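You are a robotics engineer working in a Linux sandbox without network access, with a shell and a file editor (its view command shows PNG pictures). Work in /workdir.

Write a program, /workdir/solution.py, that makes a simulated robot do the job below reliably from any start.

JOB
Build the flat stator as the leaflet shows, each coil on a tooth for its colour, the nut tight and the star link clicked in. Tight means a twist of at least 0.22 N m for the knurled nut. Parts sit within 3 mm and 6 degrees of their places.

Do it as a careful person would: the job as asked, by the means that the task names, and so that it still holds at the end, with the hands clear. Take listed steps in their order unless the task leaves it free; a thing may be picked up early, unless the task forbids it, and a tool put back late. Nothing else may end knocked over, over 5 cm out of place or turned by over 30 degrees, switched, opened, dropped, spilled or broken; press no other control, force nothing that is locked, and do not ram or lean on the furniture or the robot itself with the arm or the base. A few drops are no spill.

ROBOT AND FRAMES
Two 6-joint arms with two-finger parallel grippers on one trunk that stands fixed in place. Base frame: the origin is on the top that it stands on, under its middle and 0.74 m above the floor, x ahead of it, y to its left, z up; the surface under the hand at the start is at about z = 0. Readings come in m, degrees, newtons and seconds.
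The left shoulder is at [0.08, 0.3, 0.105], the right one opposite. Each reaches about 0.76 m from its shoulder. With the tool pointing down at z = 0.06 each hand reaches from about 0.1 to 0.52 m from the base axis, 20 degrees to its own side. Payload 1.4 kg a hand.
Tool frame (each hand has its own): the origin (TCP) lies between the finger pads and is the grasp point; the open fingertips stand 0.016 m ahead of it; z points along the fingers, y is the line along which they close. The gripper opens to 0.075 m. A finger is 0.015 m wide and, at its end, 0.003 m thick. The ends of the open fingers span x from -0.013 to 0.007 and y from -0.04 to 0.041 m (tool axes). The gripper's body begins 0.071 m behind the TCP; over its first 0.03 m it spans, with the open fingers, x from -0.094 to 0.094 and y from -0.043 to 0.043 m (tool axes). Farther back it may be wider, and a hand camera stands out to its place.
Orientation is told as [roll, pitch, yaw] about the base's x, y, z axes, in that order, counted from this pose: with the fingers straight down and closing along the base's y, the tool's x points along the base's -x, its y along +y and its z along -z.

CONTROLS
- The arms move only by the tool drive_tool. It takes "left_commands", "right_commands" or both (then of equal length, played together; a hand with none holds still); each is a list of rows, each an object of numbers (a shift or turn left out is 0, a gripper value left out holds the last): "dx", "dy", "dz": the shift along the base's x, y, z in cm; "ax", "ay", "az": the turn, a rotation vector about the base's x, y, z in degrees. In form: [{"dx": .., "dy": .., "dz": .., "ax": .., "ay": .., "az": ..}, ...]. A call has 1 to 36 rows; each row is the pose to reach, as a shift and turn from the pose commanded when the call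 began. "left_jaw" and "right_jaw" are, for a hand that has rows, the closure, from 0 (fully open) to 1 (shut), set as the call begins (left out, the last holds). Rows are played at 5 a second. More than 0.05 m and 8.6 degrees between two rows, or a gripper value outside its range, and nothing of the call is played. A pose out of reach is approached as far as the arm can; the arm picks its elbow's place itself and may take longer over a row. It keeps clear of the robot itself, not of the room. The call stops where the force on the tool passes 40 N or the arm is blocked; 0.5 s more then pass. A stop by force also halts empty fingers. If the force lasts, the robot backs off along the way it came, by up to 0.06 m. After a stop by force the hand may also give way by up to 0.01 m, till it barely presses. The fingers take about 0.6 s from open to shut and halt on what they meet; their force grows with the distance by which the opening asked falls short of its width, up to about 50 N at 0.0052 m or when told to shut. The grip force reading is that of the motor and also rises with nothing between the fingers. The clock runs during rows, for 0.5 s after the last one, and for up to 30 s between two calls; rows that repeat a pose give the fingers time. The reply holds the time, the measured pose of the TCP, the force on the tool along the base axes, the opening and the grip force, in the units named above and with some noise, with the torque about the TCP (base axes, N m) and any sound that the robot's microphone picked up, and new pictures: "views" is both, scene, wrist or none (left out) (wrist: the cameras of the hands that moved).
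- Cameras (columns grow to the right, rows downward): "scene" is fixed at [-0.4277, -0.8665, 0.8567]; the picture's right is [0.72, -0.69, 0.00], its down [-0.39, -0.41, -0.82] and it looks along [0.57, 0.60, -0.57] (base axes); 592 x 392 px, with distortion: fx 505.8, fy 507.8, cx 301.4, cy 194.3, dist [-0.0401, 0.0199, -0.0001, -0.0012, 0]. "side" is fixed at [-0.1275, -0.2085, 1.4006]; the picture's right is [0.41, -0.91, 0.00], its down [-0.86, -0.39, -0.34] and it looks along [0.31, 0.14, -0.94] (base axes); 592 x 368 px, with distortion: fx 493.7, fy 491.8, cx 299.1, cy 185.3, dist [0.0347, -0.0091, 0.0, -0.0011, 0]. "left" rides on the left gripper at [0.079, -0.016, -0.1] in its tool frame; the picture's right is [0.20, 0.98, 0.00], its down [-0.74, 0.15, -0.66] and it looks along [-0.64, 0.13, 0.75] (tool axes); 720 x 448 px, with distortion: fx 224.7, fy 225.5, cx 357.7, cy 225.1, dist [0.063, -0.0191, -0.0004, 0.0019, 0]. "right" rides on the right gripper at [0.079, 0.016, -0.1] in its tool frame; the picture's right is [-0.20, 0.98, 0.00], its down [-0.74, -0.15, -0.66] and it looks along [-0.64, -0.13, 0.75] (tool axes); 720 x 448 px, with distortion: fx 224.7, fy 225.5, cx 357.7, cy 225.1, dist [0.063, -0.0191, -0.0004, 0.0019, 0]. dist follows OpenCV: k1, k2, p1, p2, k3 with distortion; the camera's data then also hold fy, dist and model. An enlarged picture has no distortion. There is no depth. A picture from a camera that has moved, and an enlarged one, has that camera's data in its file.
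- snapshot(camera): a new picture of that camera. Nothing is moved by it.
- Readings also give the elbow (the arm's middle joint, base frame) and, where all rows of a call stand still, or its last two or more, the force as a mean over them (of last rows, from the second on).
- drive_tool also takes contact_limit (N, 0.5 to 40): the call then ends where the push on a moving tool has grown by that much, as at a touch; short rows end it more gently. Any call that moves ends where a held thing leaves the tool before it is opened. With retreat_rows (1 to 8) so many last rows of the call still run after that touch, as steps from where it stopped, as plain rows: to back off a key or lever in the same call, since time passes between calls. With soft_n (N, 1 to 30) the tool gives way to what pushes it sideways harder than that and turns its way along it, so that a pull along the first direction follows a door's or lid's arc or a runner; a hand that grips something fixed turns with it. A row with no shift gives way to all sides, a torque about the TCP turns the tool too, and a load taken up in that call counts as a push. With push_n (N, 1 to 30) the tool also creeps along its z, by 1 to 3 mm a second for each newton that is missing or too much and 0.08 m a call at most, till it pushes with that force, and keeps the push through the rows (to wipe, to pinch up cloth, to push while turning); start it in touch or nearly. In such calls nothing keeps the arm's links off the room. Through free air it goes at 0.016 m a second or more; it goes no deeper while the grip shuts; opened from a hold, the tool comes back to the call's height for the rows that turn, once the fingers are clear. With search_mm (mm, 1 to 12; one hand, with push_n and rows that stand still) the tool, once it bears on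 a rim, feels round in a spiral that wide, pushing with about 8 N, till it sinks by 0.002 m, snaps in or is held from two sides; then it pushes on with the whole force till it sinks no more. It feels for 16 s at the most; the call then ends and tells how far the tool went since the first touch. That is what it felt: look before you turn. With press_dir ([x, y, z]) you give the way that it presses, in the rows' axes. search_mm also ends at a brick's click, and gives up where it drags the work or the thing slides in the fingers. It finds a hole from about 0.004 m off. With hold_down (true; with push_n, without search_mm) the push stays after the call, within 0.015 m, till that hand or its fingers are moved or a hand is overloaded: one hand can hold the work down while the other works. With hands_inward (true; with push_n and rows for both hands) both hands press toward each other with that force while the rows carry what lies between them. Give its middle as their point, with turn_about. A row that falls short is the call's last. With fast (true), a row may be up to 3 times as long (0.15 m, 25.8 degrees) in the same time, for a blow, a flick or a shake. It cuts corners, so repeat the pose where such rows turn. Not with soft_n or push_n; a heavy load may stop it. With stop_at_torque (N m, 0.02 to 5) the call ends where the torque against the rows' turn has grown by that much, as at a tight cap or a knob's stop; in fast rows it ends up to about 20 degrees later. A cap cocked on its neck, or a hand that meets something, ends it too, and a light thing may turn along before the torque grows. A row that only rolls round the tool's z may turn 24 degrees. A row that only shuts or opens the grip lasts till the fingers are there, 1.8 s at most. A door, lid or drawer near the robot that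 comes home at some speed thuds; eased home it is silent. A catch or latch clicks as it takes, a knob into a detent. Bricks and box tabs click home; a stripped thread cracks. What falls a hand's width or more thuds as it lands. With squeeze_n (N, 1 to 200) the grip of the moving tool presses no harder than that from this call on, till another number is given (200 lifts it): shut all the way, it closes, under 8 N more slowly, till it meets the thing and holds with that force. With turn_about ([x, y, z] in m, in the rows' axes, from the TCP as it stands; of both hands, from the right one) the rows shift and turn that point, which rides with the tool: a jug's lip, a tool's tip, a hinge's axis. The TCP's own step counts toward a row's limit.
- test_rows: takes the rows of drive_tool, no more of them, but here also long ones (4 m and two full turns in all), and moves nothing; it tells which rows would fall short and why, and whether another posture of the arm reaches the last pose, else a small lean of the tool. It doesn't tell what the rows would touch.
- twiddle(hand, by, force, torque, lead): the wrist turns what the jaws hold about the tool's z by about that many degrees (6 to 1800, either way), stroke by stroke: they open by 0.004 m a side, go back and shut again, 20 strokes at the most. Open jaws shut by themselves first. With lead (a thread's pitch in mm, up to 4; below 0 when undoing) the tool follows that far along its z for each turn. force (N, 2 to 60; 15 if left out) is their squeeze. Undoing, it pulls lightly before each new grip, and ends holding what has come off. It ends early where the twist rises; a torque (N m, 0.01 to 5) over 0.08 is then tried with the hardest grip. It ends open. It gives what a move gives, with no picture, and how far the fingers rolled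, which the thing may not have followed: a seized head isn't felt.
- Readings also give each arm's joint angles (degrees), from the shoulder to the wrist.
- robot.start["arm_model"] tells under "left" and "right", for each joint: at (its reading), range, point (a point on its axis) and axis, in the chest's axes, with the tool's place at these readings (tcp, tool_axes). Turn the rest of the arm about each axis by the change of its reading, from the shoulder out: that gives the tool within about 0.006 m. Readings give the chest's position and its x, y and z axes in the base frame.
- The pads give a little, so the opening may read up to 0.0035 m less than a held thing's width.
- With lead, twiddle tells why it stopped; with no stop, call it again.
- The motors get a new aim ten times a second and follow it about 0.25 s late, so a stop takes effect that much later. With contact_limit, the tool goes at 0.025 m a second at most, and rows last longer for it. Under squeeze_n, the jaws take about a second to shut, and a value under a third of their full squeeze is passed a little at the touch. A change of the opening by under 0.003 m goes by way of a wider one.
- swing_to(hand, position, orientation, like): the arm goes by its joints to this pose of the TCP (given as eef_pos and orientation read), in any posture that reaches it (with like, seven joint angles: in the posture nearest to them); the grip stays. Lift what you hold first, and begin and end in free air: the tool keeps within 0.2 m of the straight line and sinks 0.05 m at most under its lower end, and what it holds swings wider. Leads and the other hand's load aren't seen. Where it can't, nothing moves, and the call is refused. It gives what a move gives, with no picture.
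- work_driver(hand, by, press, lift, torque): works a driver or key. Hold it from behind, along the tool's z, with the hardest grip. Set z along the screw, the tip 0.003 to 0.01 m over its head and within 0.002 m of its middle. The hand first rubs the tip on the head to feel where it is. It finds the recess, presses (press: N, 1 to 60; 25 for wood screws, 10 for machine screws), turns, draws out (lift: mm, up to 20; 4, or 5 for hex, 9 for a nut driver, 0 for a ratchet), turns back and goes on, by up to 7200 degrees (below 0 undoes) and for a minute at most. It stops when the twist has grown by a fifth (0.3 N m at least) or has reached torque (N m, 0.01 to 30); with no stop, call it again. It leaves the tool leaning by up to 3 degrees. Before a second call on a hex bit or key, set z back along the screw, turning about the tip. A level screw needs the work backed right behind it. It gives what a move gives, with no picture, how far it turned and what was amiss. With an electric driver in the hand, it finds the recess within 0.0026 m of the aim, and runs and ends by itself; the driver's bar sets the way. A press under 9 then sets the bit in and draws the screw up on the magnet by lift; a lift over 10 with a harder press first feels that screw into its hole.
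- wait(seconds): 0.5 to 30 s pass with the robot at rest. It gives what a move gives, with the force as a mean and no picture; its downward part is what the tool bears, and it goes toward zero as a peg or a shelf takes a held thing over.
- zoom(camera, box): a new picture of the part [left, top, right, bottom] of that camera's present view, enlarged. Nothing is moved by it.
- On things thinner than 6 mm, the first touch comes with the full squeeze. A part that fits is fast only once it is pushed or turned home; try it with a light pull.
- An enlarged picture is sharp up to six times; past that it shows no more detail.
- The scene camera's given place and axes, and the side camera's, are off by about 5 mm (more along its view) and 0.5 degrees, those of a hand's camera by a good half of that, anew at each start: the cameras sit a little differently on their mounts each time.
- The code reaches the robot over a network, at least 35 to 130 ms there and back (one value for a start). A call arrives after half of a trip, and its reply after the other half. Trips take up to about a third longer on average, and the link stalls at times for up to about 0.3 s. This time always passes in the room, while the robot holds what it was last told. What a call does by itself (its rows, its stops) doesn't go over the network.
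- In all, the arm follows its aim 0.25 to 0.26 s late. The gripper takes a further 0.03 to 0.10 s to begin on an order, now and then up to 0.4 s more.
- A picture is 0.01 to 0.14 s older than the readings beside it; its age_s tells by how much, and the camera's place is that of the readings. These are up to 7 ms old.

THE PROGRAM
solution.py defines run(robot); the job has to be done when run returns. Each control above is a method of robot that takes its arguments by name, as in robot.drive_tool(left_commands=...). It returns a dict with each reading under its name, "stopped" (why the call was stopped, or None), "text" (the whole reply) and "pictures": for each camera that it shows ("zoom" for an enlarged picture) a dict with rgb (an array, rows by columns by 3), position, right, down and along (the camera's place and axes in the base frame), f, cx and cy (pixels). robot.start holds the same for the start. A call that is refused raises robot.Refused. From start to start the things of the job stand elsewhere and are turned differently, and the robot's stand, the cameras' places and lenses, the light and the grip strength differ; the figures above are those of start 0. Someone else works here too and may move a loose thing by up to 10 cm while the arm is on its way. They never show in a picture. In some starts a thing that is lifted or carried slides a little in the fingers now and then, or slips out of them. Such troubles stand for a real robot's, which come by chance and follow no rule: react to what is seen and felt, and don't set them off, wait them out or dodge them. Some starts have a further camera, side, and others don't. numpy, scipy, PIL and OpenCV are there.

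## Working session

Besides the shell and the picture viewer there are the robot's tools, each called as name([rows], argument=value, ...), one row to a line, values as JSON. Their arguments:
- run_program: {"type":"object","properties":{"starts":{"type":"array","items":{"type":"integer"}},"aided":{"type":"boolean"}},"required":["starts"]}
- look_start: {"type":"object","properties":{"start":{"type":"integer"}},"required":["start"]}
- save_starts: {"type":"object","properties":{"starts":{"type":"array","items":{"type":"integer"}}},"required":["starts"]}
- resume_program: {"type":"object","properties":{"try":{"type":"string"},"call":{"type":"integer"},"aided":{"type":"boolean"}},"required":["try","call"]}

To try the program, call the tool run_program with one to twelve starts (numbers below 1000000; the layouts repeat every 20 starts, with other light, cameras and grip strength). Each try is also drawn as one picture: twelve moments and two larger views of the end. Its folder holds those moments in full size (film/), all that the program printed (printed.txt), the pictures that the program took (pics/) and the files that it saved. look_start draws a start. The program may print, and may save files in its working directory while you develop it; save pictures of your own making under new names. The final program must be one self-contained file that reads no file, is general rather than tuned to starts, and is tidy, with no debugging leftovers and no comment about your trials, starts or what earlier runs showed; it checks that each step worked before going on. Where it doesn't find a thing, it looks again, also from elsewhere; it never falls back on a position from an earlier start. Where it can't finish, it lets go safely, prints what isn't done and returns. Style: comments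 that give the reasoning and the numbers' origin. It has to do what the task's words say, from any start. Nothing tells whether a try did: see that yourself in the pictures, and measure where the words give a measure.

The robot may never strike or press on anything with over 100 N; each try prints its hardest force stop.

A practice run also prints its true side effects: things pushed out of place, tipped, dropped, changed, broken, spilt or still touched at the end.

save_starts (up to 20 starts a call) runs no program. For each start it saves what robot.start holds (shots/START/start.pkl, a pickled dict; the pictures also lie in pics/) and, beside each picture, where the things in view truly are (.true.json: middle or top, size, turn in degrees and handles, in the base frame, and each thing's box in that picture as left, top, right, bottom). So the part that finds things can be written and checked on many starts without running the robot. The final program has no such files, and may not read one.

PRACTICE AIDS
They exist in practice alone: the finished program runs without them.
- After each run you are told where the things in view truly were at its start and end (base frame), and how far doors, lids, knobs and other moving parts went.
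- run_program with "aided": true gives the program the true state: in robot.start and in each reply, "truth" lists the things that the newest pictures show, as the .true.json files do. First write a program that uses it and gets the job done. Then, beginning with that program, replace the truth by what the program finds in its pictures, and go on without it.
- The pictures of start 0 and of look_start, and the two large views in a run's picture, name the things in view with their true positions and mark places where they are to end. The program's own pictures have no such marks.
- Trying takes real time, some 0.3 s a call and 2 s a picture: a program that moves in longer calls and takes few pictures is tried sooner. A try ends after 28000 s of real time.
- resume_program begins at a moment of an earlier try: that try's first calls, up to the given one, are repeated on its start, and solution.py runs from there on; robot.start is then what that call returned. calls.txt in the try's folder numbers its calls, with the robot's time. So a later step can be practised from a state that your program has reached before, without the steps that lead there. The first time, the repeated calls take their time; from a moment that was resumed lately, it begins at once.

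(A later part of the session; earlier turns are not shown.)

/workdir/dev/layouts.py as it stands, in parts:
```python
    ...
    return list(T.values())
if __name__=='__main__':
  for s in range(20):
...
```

View /workdir/dev/m_scene0.png

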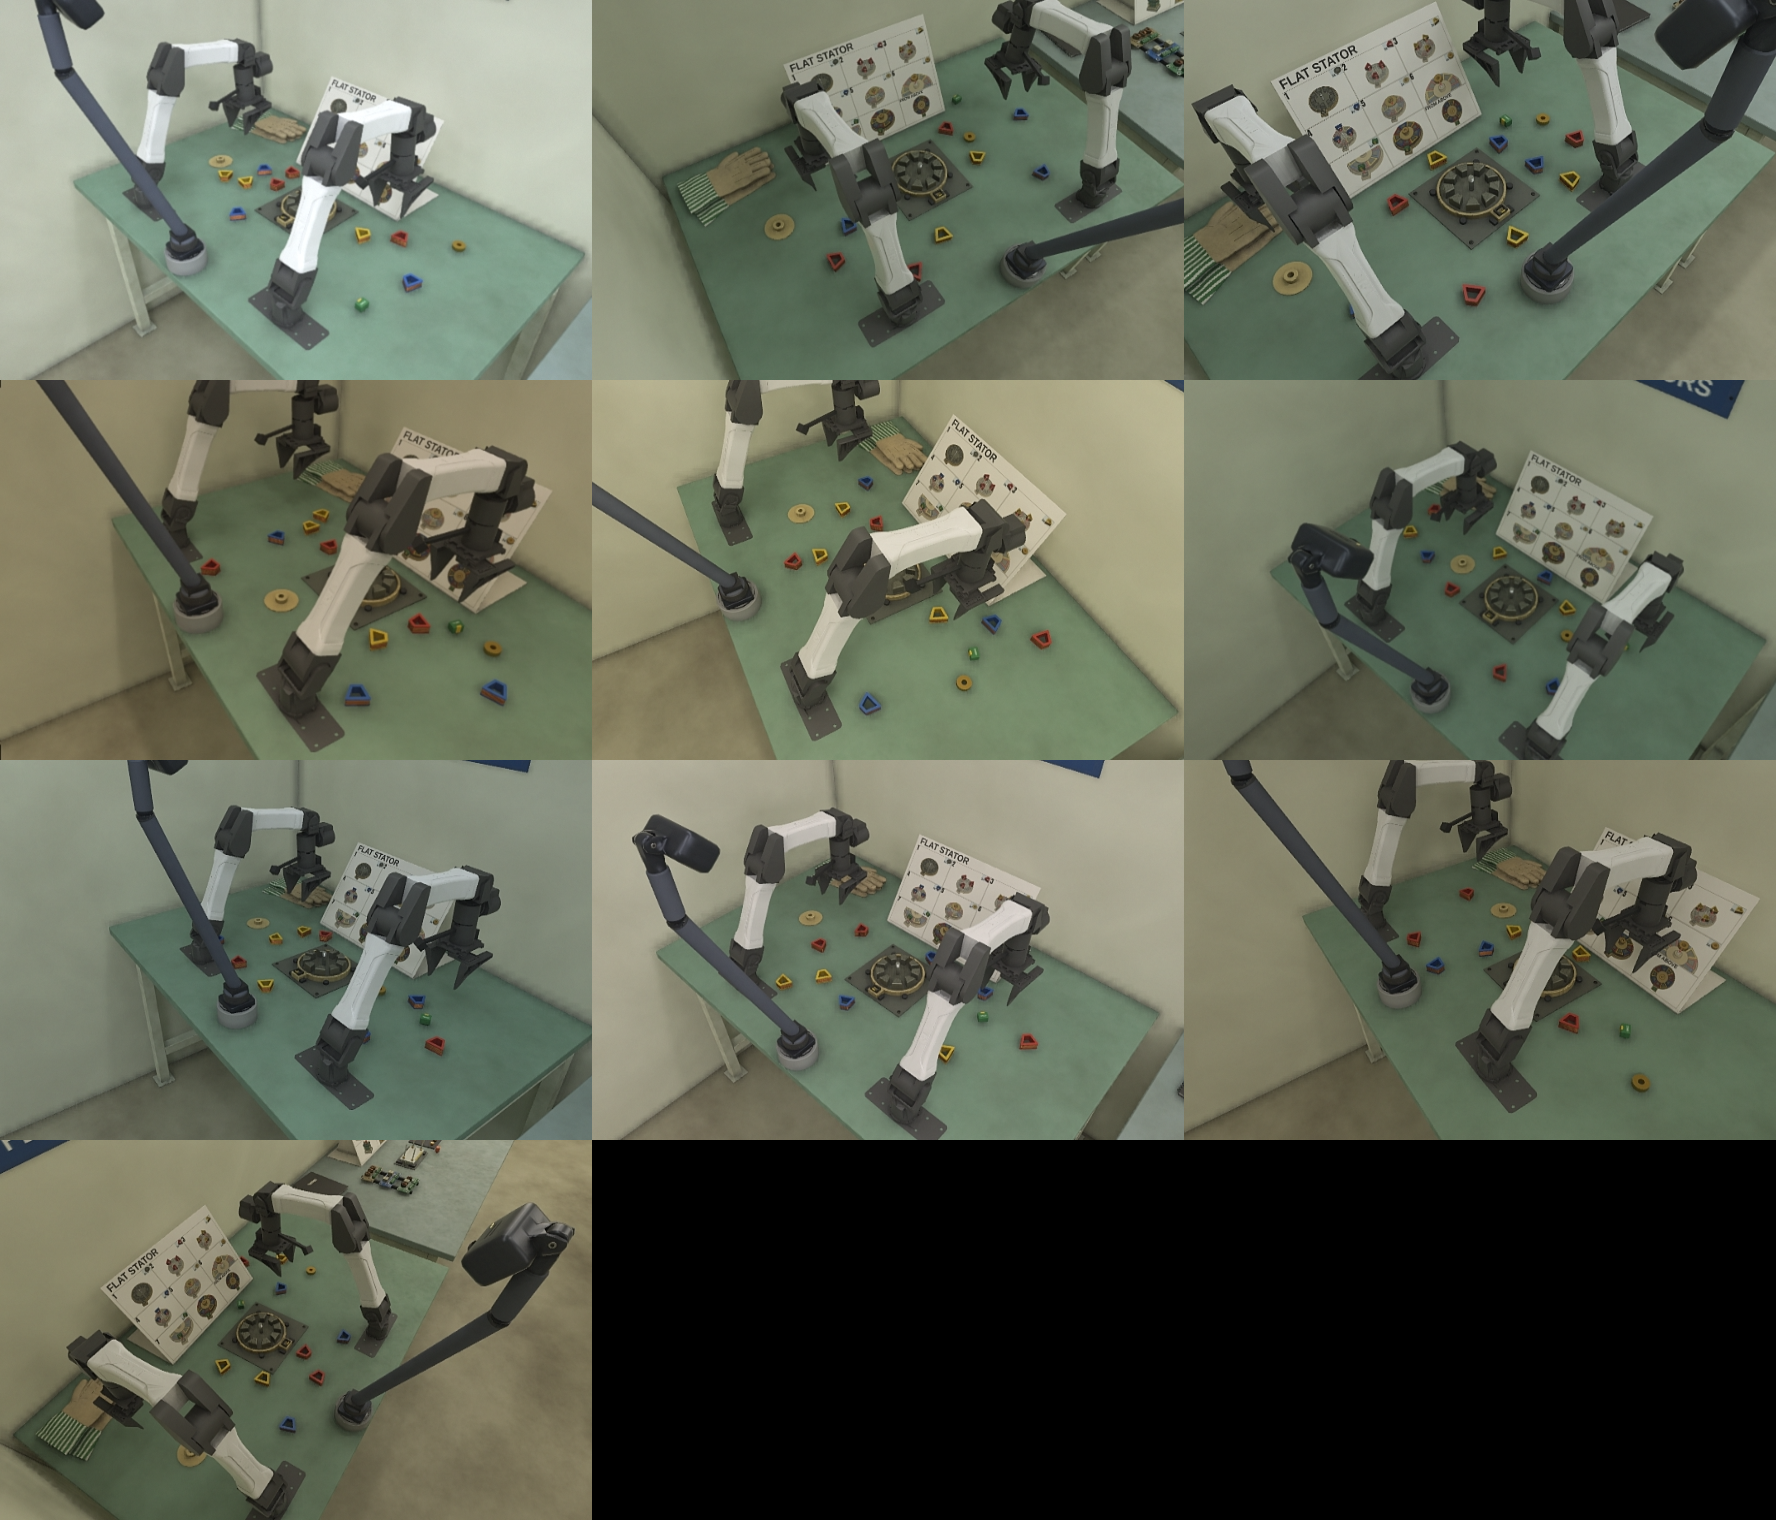

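View /workdir/dev/m_scene1.png

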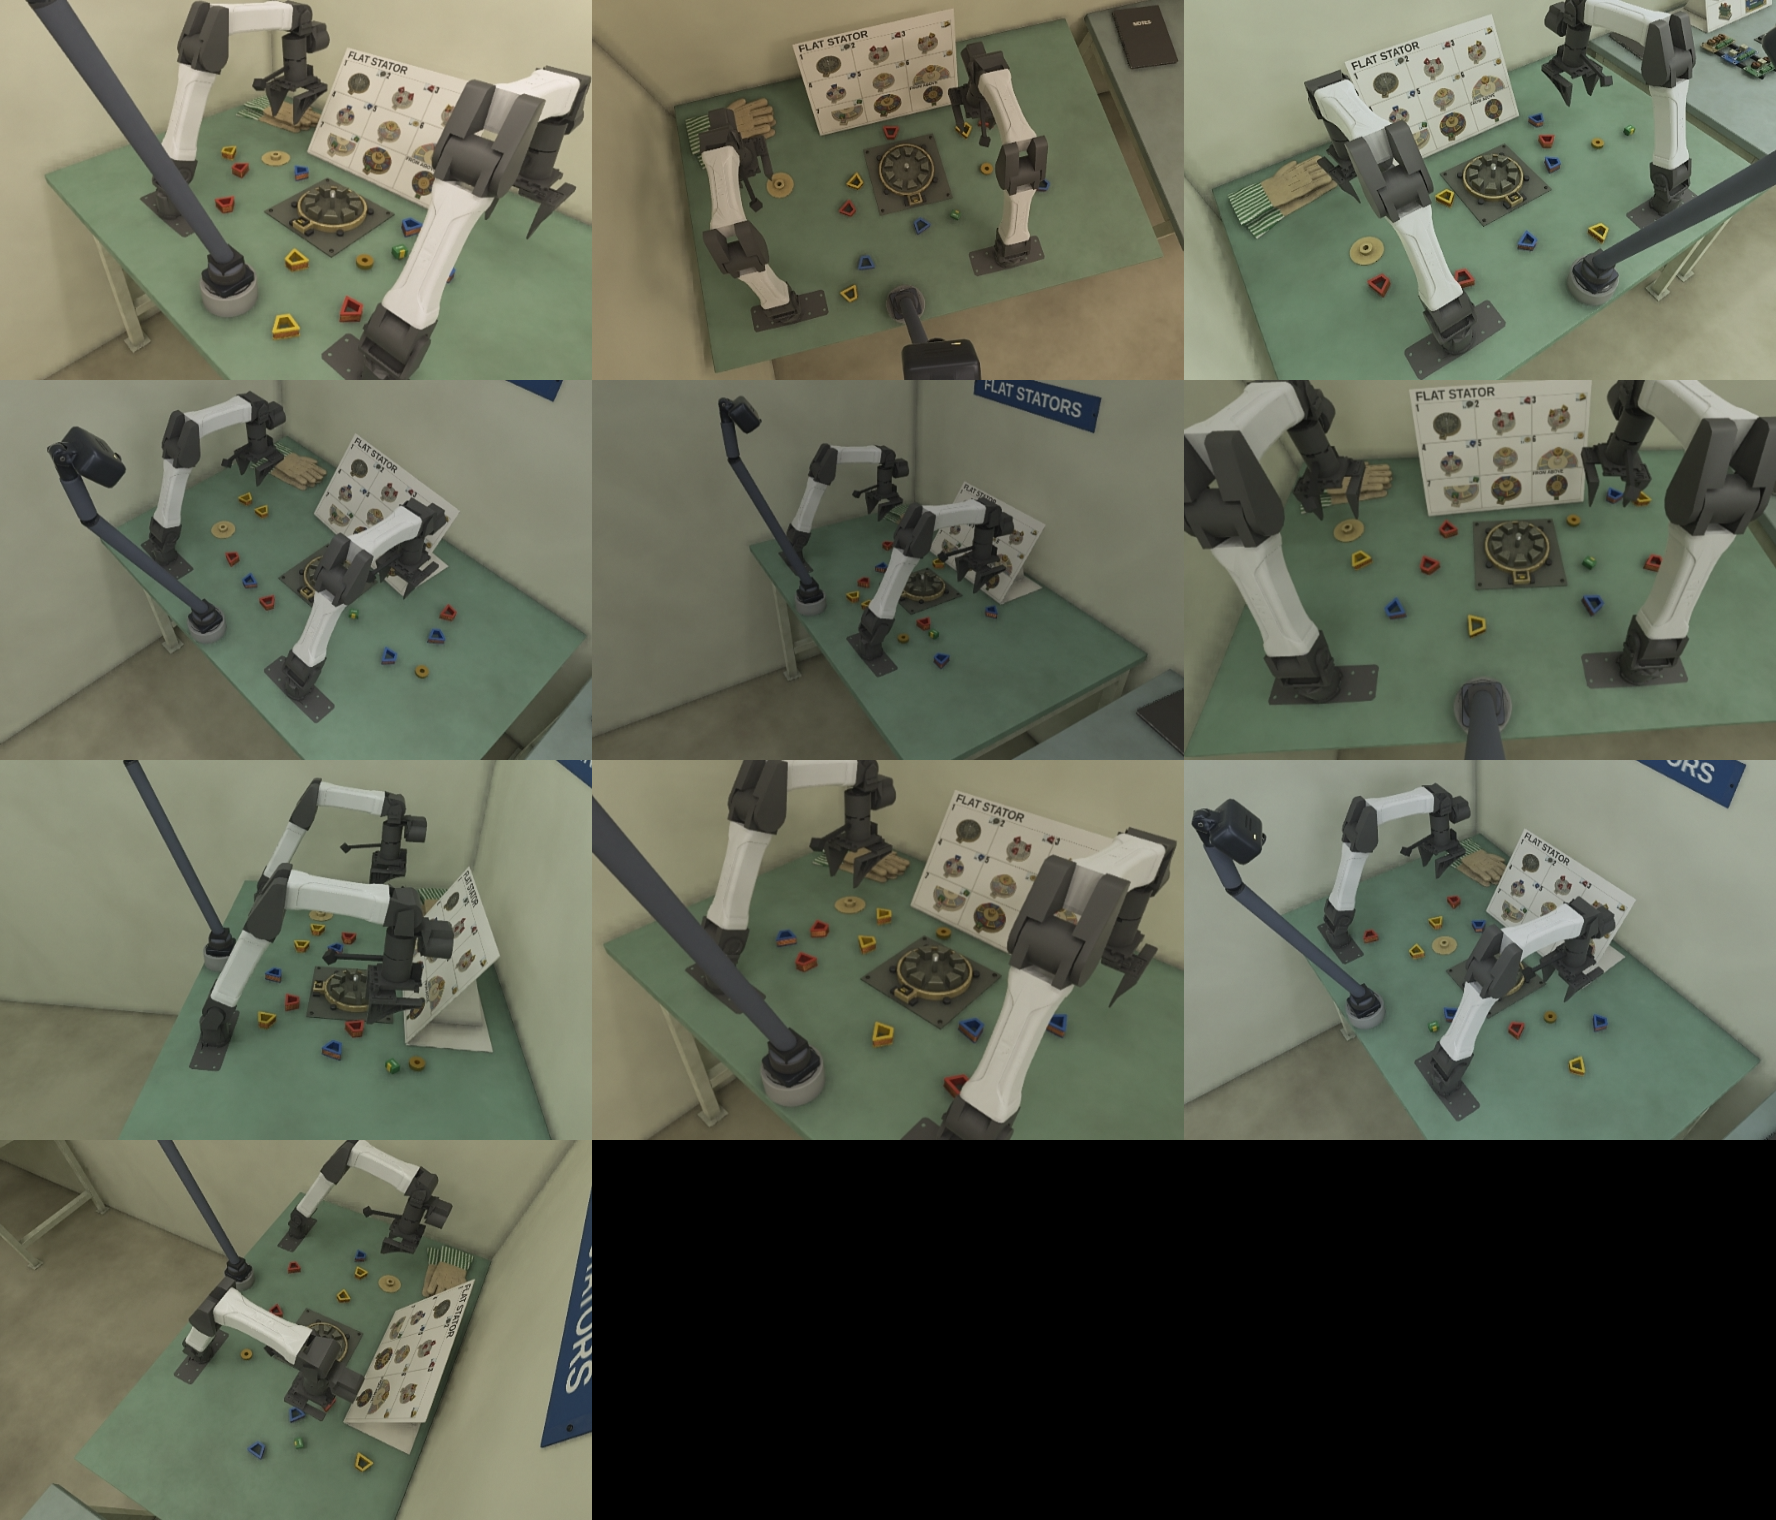

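View /workdir/dev/m_side0.png

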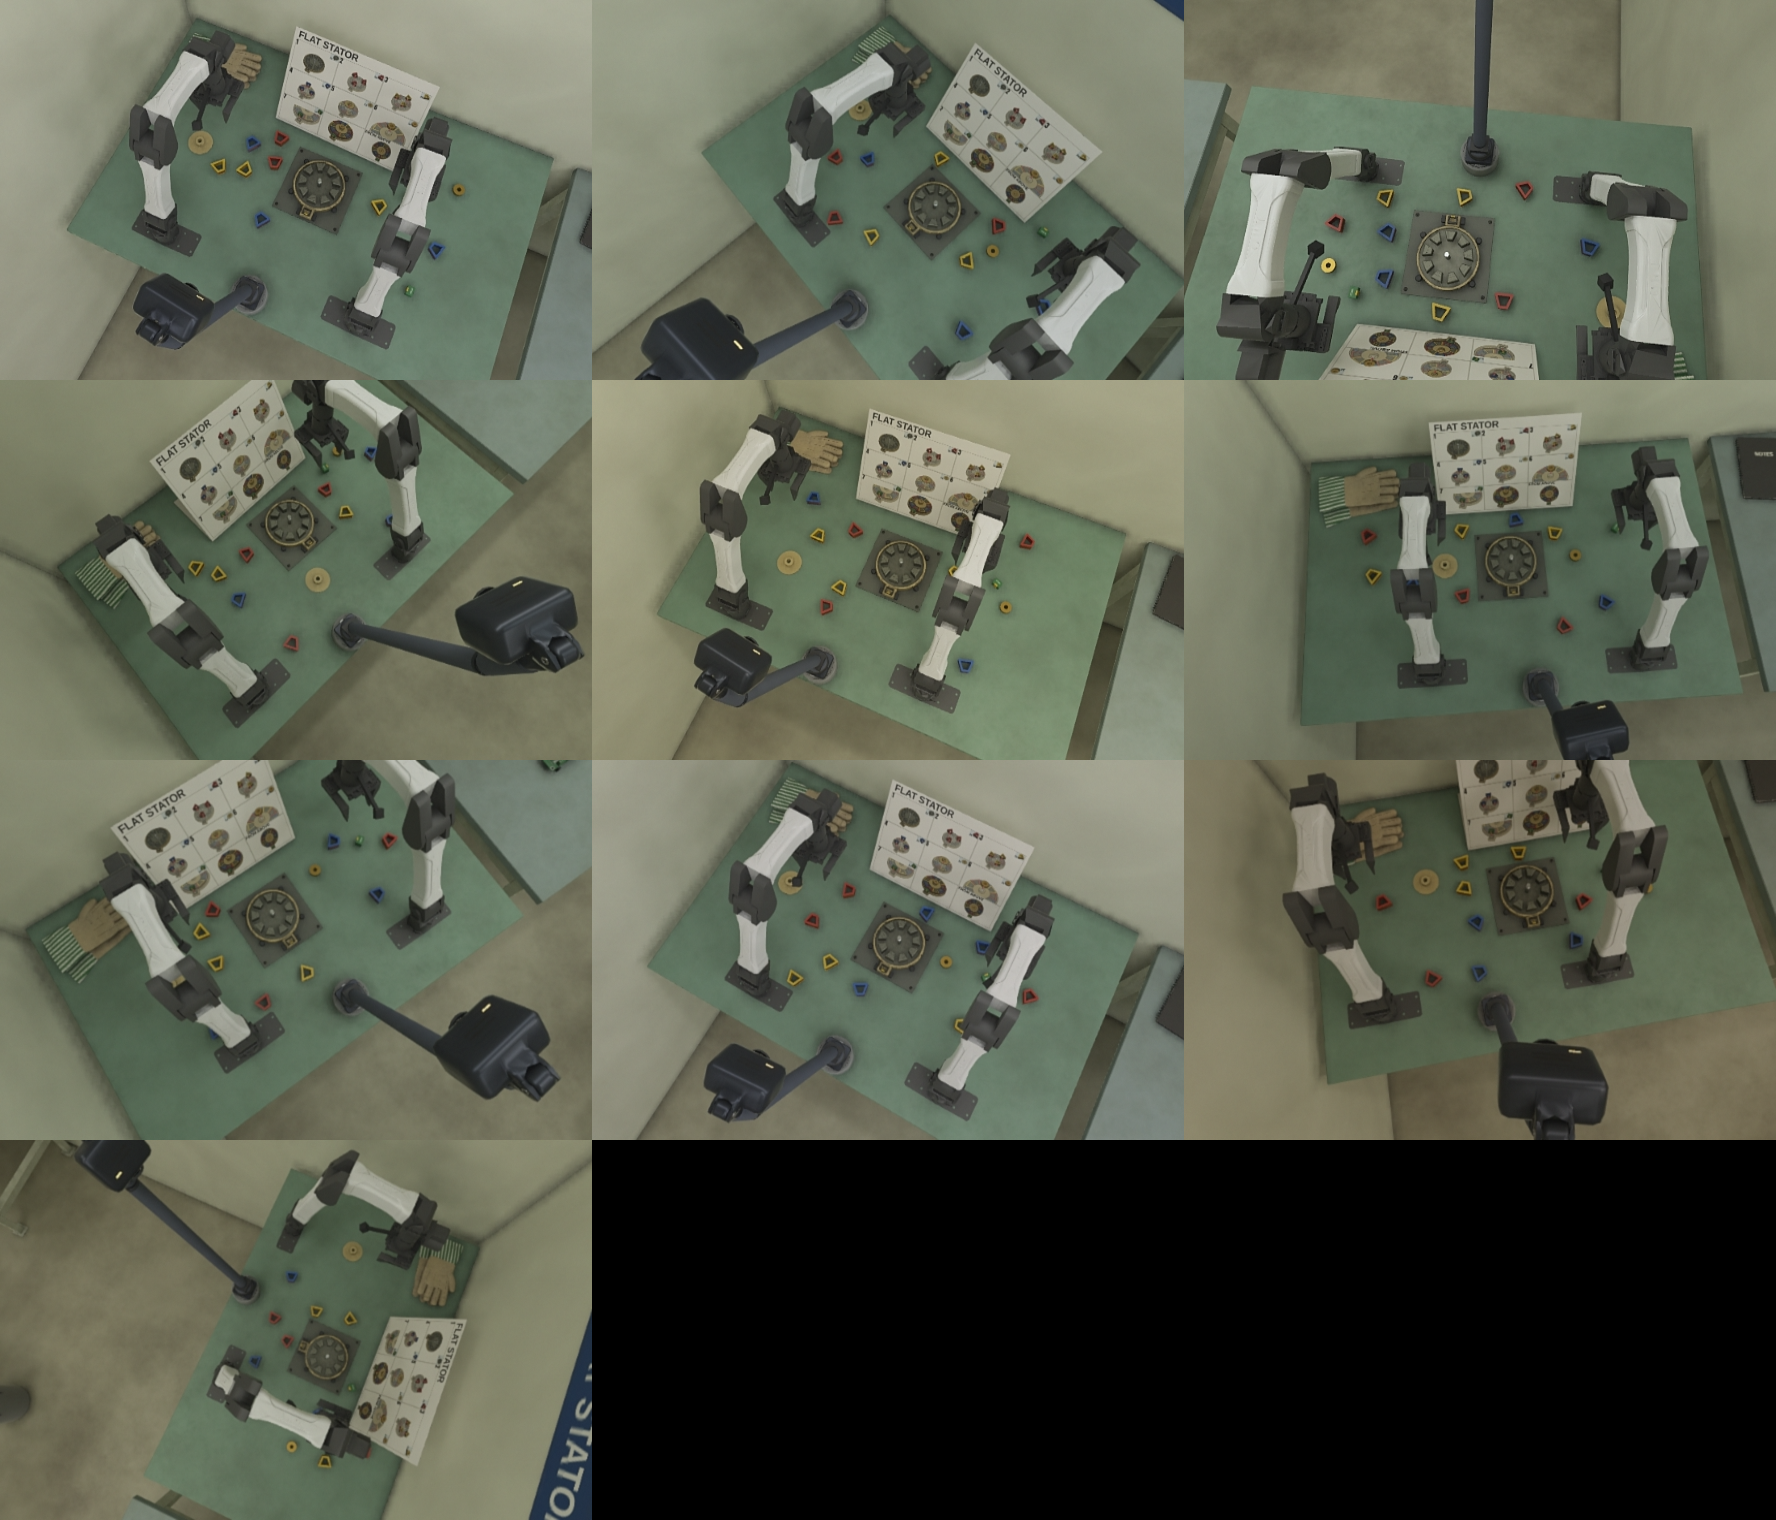

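```bash
cd /workdir; cat > solution.py <<'E'
import numpy as np, cv2, pickle
def proj(p,X):
    d=np.array(X)-p['position']
    return np.array([p['cx']+p['f']*d@p['right']/(d@p['along']),p['cy']+p['f']*d@p['down']/(d@p['along'])])
def run(robot):
    s=robot.start
    print(s.keys())
    print(s.get('truth'))
    print([a for a in dir(robot) if not a.startswith('_')])
    r=robot.zoom(camera='scene',box=[220,0,415,145])
    print(r['text']); print({k:(v if k!='rgb' else v.shape) for k,v in r['pictures']['zoom'].items()})
    for x in (225,315):
        for y in (15,55,80):
            r=robot.zoom(camera='scene',box=[x,y,x+96,y+62])
    r=robot.zoom(camera='scene',box=[280,135,390,220])
    p=s['pictures']['side']
    u=proj(p,[0.355,-0.1,0.02])
    r=robot.zoom(camera='side',box=[int(u[0]-55),int(u[1]-50),int(u[0]+55),int(u[1]+50)])
    print(r['text']); print({k:(v if k!='rgb' else v.shape) for k,v in r['pictures']['zoom'].items()})
    r=robot.zoom(camera='right',box=[200,0,520,220])
    print(r['text']); print({k:(v if k!='rgb' else v.shape) for k,v in r['pictures']['zoom'].items()})
    print(r.get('truth'))
E
```

```text
(no output)
```

run_program(starts=[15], aided=true)

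```text
start 15: the program ran to its end; ended at 1 s after 10 calls; force stops 0; side effects: none; picture: runs/002_start15/film.png
truly, at the start (base frame, m): coil middle [0.322, 0.112, 0.01], turned -28.0 degrees; coil middle [0.516, -0.454, 0.01], turned -63.0 degrees; coil middle [0.209, 0.179, 0.01], turned -61.0 degrees; coil middle [0.303, -0.421, 0.01], turned 162.0 degrees; coil middle [0.35, 0.274, 0.01], turned -149.0 degrees; coil middle [0.202, -0.25, 0.01], turned 108.0 degrees; coil middle [0.431, 0.069, 0.01], turned -49.0 degrees; coil middle [0.164, 0.004, 0.01], turned 93.0 degrees; coil middle [0.531, -0.384, 0.01], turned -39.0 degrees; clamp disc middle [0.452, 0.323, 0.008], turned 48.0 degrees; knurled nut middle [0.448, -0.256, 0.007], turned 6.0 degrees; star link middle [0.307, -0.263, 0.012], turned 43.0 degrees; stator core middle [0.355, -0.1, 0.031], turned -90.0 degrees; work gloves middle [0.624, 0.348, 0.013], turned -82.0 degrees; leaflet middle [0.6, -0.082, 0.133], turned -86.0 degrees
truly, at the end (base frame, m): coil middle [0.322, 0.112, 0.01], turned -28.0 degrees; coil middle [0.516, -0.454, 0.01], turned -63.0 degrees; coil middle [0.209, 0.179, 0.01], turned -61.0 degrees; coil middle [0.303, -0.421, 0.01], turned 162.0 degrees; coil middle [0.35, 0.274, 0.01], turned -149.0 degrees; coil middle [0.202, -0.25, 0.01], turned 108.0 degrees; coil middle [0.431, 0.069, 0.01], turned -49.0 degrees; coil middle [0.164, 0.004, 0.01], turned 93.0 degrees; coil middle [0.531, -0.384, 0.01], turned -39.0 degrees; clamp disc middle [0.452, 0.323, 0.008], turned 48.0 degrees; knurled nut middle [0.448, -0.256, 0.007], turned 6.0 degrees; star link middle [0.307, -0.263, 0.012], turned 43.0 degrees; stator core middle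 [0.355, -0.1, 0.031], turned -90.0 degrees; work gloves middle [0.624, 0.348, 0.013], turned -82.0 degrees; leaflet middle [0.6, -0.082, 0.133], turned -86.0 degrees
 'down': array([ 0.9685, -0.2381, -0.0731]), 'along': array([-0.071 ,  0.0175, -0.9973]), 'f': 1657.1, 'cx': 196.0, 'cy': 124.2, 'age_s': 0.033, 'rgb': (373, 592, 3)}
2.14 times; it has an f, cx and cy of its own
{'position': array([ 0.3194, -0.2806,  0.2331]), 'right': array([0.2064, 0.9785, 0.0043]), 'down': array([ 0.7406, -0.1592,  0.6528]), 'along': array([ 0.6395, -0.1316, -0.7576]), 'f': 481.1, 'cx': 356.5, 'cy': 460.4, 'age_s': 0.043, 'rgb': (450, 720, 3)}
[{'name': 'coil', 'centre': [0.322, 0.112, 0.01], 'size': [0.034, 0.047, 0.02], 'yaw': -28.0, 'tilt': 0, 'foot_top_z': [0.0, 0.02]}, {'name': 'coil', 'centre': [0.516, -0.454, 0.01], 'size': [0.034, 0.047, 0.02], 'yaw': -63.0, 'tilt': 0, 'foot_top_z': [0.0, 0.02]}, {'name': 'coil', 'centre': [0.209, 0.179, 0.01], 'size': [0.034, 0.047, 0.02], 'yaw': -61.0, 'tilt': 0, 'foot_top_z': [0.0, 0.02]}, {'name': 'coil', 'centre': [0.303, -0.421, 0.01], 'size': [0.034, 0.047, 0.02], 'yaw': 162.0, 'tilt': 0, 'foot_top_z': [0.0, 0.02]}, {'name': 'coil', 'centre': [0.35, 0.274, 0.01], 'size': [0.034, 0.047, 0.02], 'yaw': -149.0, 'tilt': 0, 'foot_top_z': [0.0, 0.02]}, {'name': 'coil', 'centre': [0.202, -0.25, 0.01], 'size': [0.034, 0.047, 0.02], 'yaw': 108.0, 'tilt': 0, 'foot_top_z': [0.0, 0.02]}, {'name': 'coil', 'centre': [0.431, 0.069, 0.01], 'size': [0.034, 0.047, 0.02], 'yaw': -49.0, 'tilt': 0, 'foot_top_z': [0.0, 0.02]}, {'name': 'coil', 'centre': [0.164, 0.004, 0.01], 'size': [0.034, 0.047, 0.02], 'yaw': 93.0, 'tilt': 0, 'foot_top_z': [0.0, 0.02]}, {'name': 'coil', 'centre': [0.531, -0.384, 0.01], 'size': [0.034, 0.047, 0.02], 'yaw': -39.0, 'tilt': 0, 'foot_top_z':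 [0.0, 0.02]}, {'name': 'clamp disc', 'centre': [0.452, 0.323, 0.008], 'size': [0.076, 0.076, 0.015], 'yaw': 48.0, 'tilt': 0, 'foot_top_z': [0.0, 0.015]}, {'name': 'knurled nut', 'centre': [0.448, -0.256, 0.007], 'size': [0.034, 0.034, 0.014], 'yaw': 6.0, 'tilt': 0, 'foot_top_z': [0.0, 0.014]}, {'name': 'star link', 'centre': [0.307, -0.263, 0.012], 'size': [0.026, 0.02, 0.024], 'yaw': 43.0, 'tilt': 0, 'foot_top_z': [0.0, 0.024]}, {'name': 'stator core', 'centre': [0.355, -0.1, 0.031], 'size': [0.154, 0.181, 0.054], 'yaw': -90.0, 'tilt': 0, 'foot_top_z': [0.004, 0.059]}, {'name': 'work gloves', 'centre': [0.624, 0.348, 0.013], 'size': [0.27, 0.161, 0.026], 'yaw': -82.0, 'tilt': 0, 'foot_top_z': [0.0, 0.026]}, {'name': 'leaflet', 'centre': [0.6, -0.082, 0.133], 'size': [0.42, 0.193, 0.265], 'yaw': -86.0, 'tilt': 0, 'foot_top_z': [0.0, 0.265]}]
```

```bash
cd /workdir; ls -R runs | head -60; cut -c1-600 runs/002_start15/printed.txt; cat runs/002_start15/calls.txt; df -h /workdir
```

```text
runs:
002_start15

runs/002_start15:
calls.txt
film
film.png
pics
printed.txt
solution.py

runs/002_start15/film:
00_0s.png
01_0s.png
02_0s.png
03_0s.png
04_0s.png
05_0s.png
06_1s.png
07_1s.png
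08_1s.png
09_1s.png
10_1s.png
11_1s.png

runs/002_start15/pics:
000_left.json
000_left.png
000_right.json
000_right.png
000_scene.json
000_scene.png
000_side.json
000_side.png
001_zoom.json
001_zoom.png
002_zoom.json
002_zoom.png
003_zoom.json
003_zoom.png
004_zoom.json
004_zoom.png
005_zoom.json
005_zoom.png
006_zoom.json
006_zoom.png
007_zoom.json
007_zoom.png
008_zoom.json
008_zoom.png
009_zoom.json
009_zoom.png
010_zoom.json
010_zoom.png
dict_keys(['stopped', 'text', 't', 'left_eef_pos', 'left_orientation', 'left_force', 'left_ft_torque', 'left_width', 'left_gripper_force', 'left_joint angles', 'left_elbow', 'right_eef_pos', 'right_orientation', 'right_force', 'right_ft_torque', 'right_width', 'right_gripper_force', 'right_joint angles', 'right_elbow', 'chest position', 'chest axes', 'head pan, tilt', 'truth', 'pictures', 'arm_model'])
[{'name': 'coil', 'centre': [0.322, 0.112, 0.01], 'size': [0.034, 0.047, 0.02], 'yaw': -28.0, 'tilt': 0, 'foot_top_z': [0.0, 0.02]}, {'name': 'coil', 'centre': [0.516, -0.454, 0.01], 'size': [0.034, 0.047, 0.02], 'yaw': -63.0, 'tilt': 0, 'foot_top_z': [0.0, 0.02]}, {'name': 'coil', 'centre': [0.209, 0.179, 0.01], 'size': [0.034, 0.047, 0.02], 'yaw': -61.0, 'tilt': 0, 'foot_top_z': [0.0, 0.02]}, {'name': 'coil', 'centre': [0.303, -0.421, 0.01], 'size': [0.034, 0.047, 0.02], 'yaw': 162.0, 'tilt': 0, 'foot_top_z': [0.0, 0.02]}, {'name': 'coil', 'centre': [0.35, 0.274, 0.01], 'size': [0.034, 0.047
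['Refused', 'start']
2.66 times; it has an f, cx and cy of its own
{'position': array([-0.0886, -0.0041,  0.6288]), 'right': array([-0.0571, -0.9984,  0.    ]), 'down': array([-0.8403,  0.0481, -0.54  ]), 'along': array([ 0.5391, -0.0308, -0.8417]), 'f': 849.4, 'cx': 251.5, 'cy': 523.1, 'age_s': 0.036, 'rgb': (393, 592, 3)}
3.72 times; it has an f, cx and cy of its own
{'position': array([ 0.3755, -0.175 ,  1.1399]), 'right': array([0.2387, 0.9711, 0.    ]), 'down': array([ 0.9685, -0.2381, -0.0731]), 'along': array([-0.071 ,  0.0175, -0.9973]), 'f': 1657.1, 'cx': 196.0, 'cy': 124.2, 'age_s': 0.033, 'rgb': (373, 592, 3)}
2.14 times; it has an f, cx and cy of its own
{'position': array([ 0.3194, -0.2806,  0.2331]), 'right': array([0.2064, 0.9785, 0.0043]), 'down': array([ 0.7406, -0.1592,  0.6528]), 'along': array([ 0.6395, -0.1316, -0.7576]), 'f': 481.1, 'cx': 356.5, 'cy': 460.4, 'age_s': 0.043, 'rgb': (450, 720, 3)}
[{'name': 'coil', 'centre': [0.322, 0.112, 0.01], 'size': [0.034, 0.047, 0.02], 'yaw': -28.0, 'tilt': 0, 'foot_top_z': [0.0, 0.02]}, {'name': 'coil', 'centre': [0.516, -0.454, 0.01], 'size': [0.034, 0.047, 0.02], 'yaw': -63.0, 'tilt': 0, 'foot_top_z': [0.0, 0.02]}, {'name': 'coil', 'centre': [0.209, 0.179, 0.01], 'size': [0.034, 0.047, 0.02], 'yaw': -61.0, 'tilt': 0, 'foot_top_z': [0.0, 0.02]}, {'name': 'coil', 'centre': [0.303, -0.421, 0.01], 'size': [0.034, 0.047, 0.02], 'yaw': 162.0, 'tilt': 0, 'foot_top_z': [0.0, 0.02]}, {'name': 'coil', 'centre': [0.35, 0.274, 0.01], 'size': [0.034, 0.047
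1 0.1 s zoom
2 0.2 s zoom
3 0.3 s zoom
4 0.3 s zoom
5 0.5 s zoom
6 0.5 s zoom
7 0.6 s zoom
8 0.7 s zoom
9 0.8 s zoom
10 0.9 s zoom
Filesystem      Size  Used Avail Use% Mounted on
/dev/vda        252G  1.5G   80G   2% /
```

View /workdir/runs/002_start15/film.png

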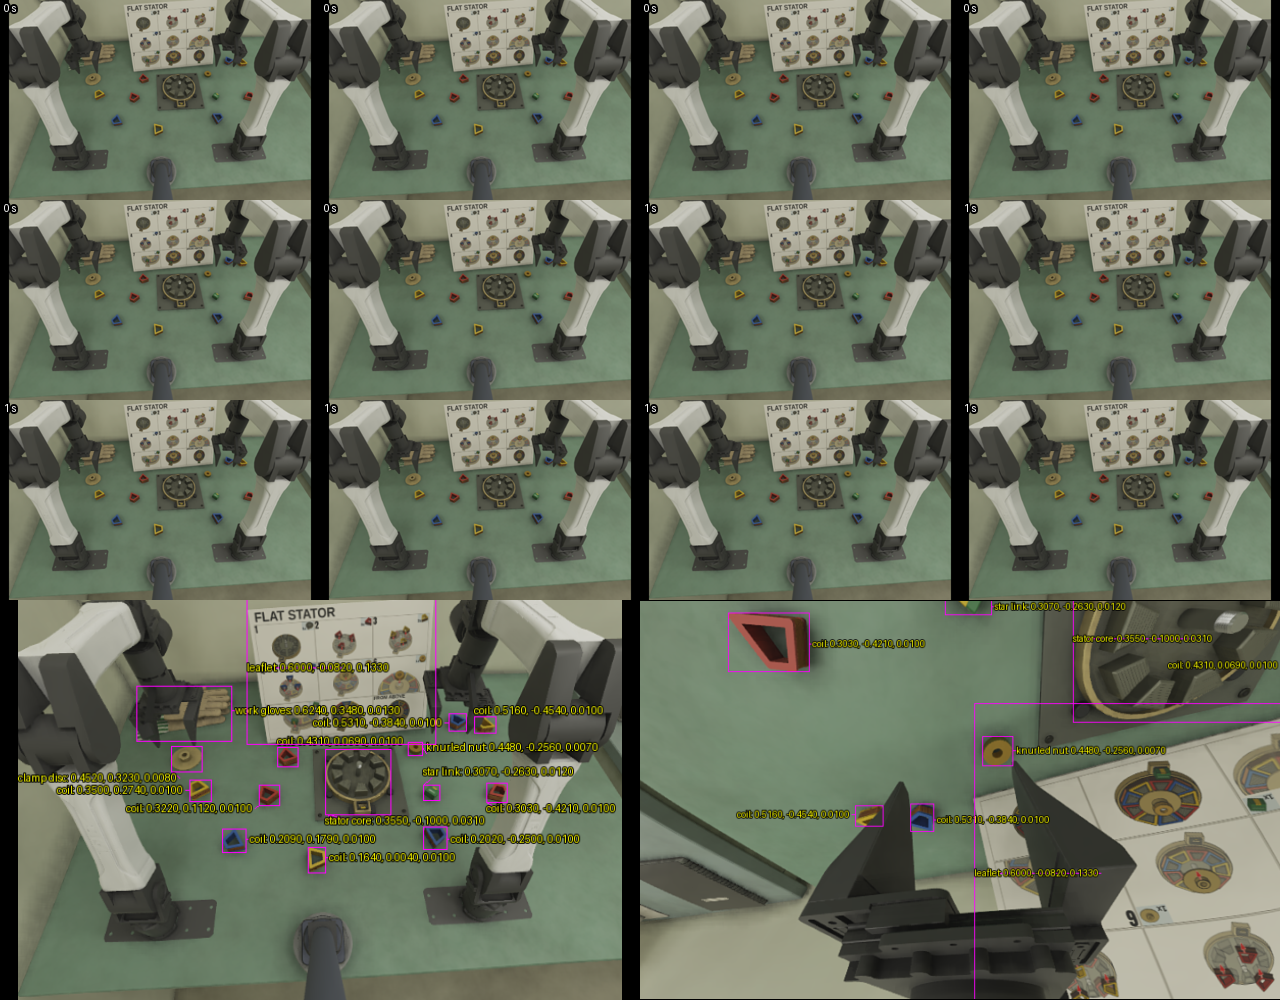

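```bash
cd /workdir; cat > dev/mont.py <<'E'
import sys,cv2,numpy as np
def mont(files,out,cols=3,w=None,label=True):
    ims=[cv2.imread(f) if isinstance(f,str) else f for f in files]
    if w: ims=[cv2.resize(i,(w,int(i.shape[0]*w/i.shape[1])),interpolation=cv2.INTER_AREA) for i in ims]
    H=max(i.shape[0] for i in ims);W=max(i.shape[1] for i in ims)
    rows=(len(ims)+cols-1)//cols
    o=np.zeros((rows*H,cols*W,3),np.uint8)
    for k,i in enumerate(ims):
        i=i.copy()
        if label and isinstance(files[k],str): cv2.putText(i,files[k].split('/')[-1][:-4],(3,14),0,0.5,(255,255,255),1,cv2.LINE_AA)
        o[k//cols*H:k//cols*H+i.shape[0],k%cols*W:k%cols*W+i.shape[1]]=i
    cv2.imwrite(out,o)
if __name__=='__main__':
    mont(sys.argv[4:],sys.argv[1],int(sys.argv[2]),int(sys.argv[3]) or None)
E
python3 dev/mont.py dev/m.png 3 0 runs/002_start15/pics/00[1-9]_zoom.png
```

```text
(no output)
```

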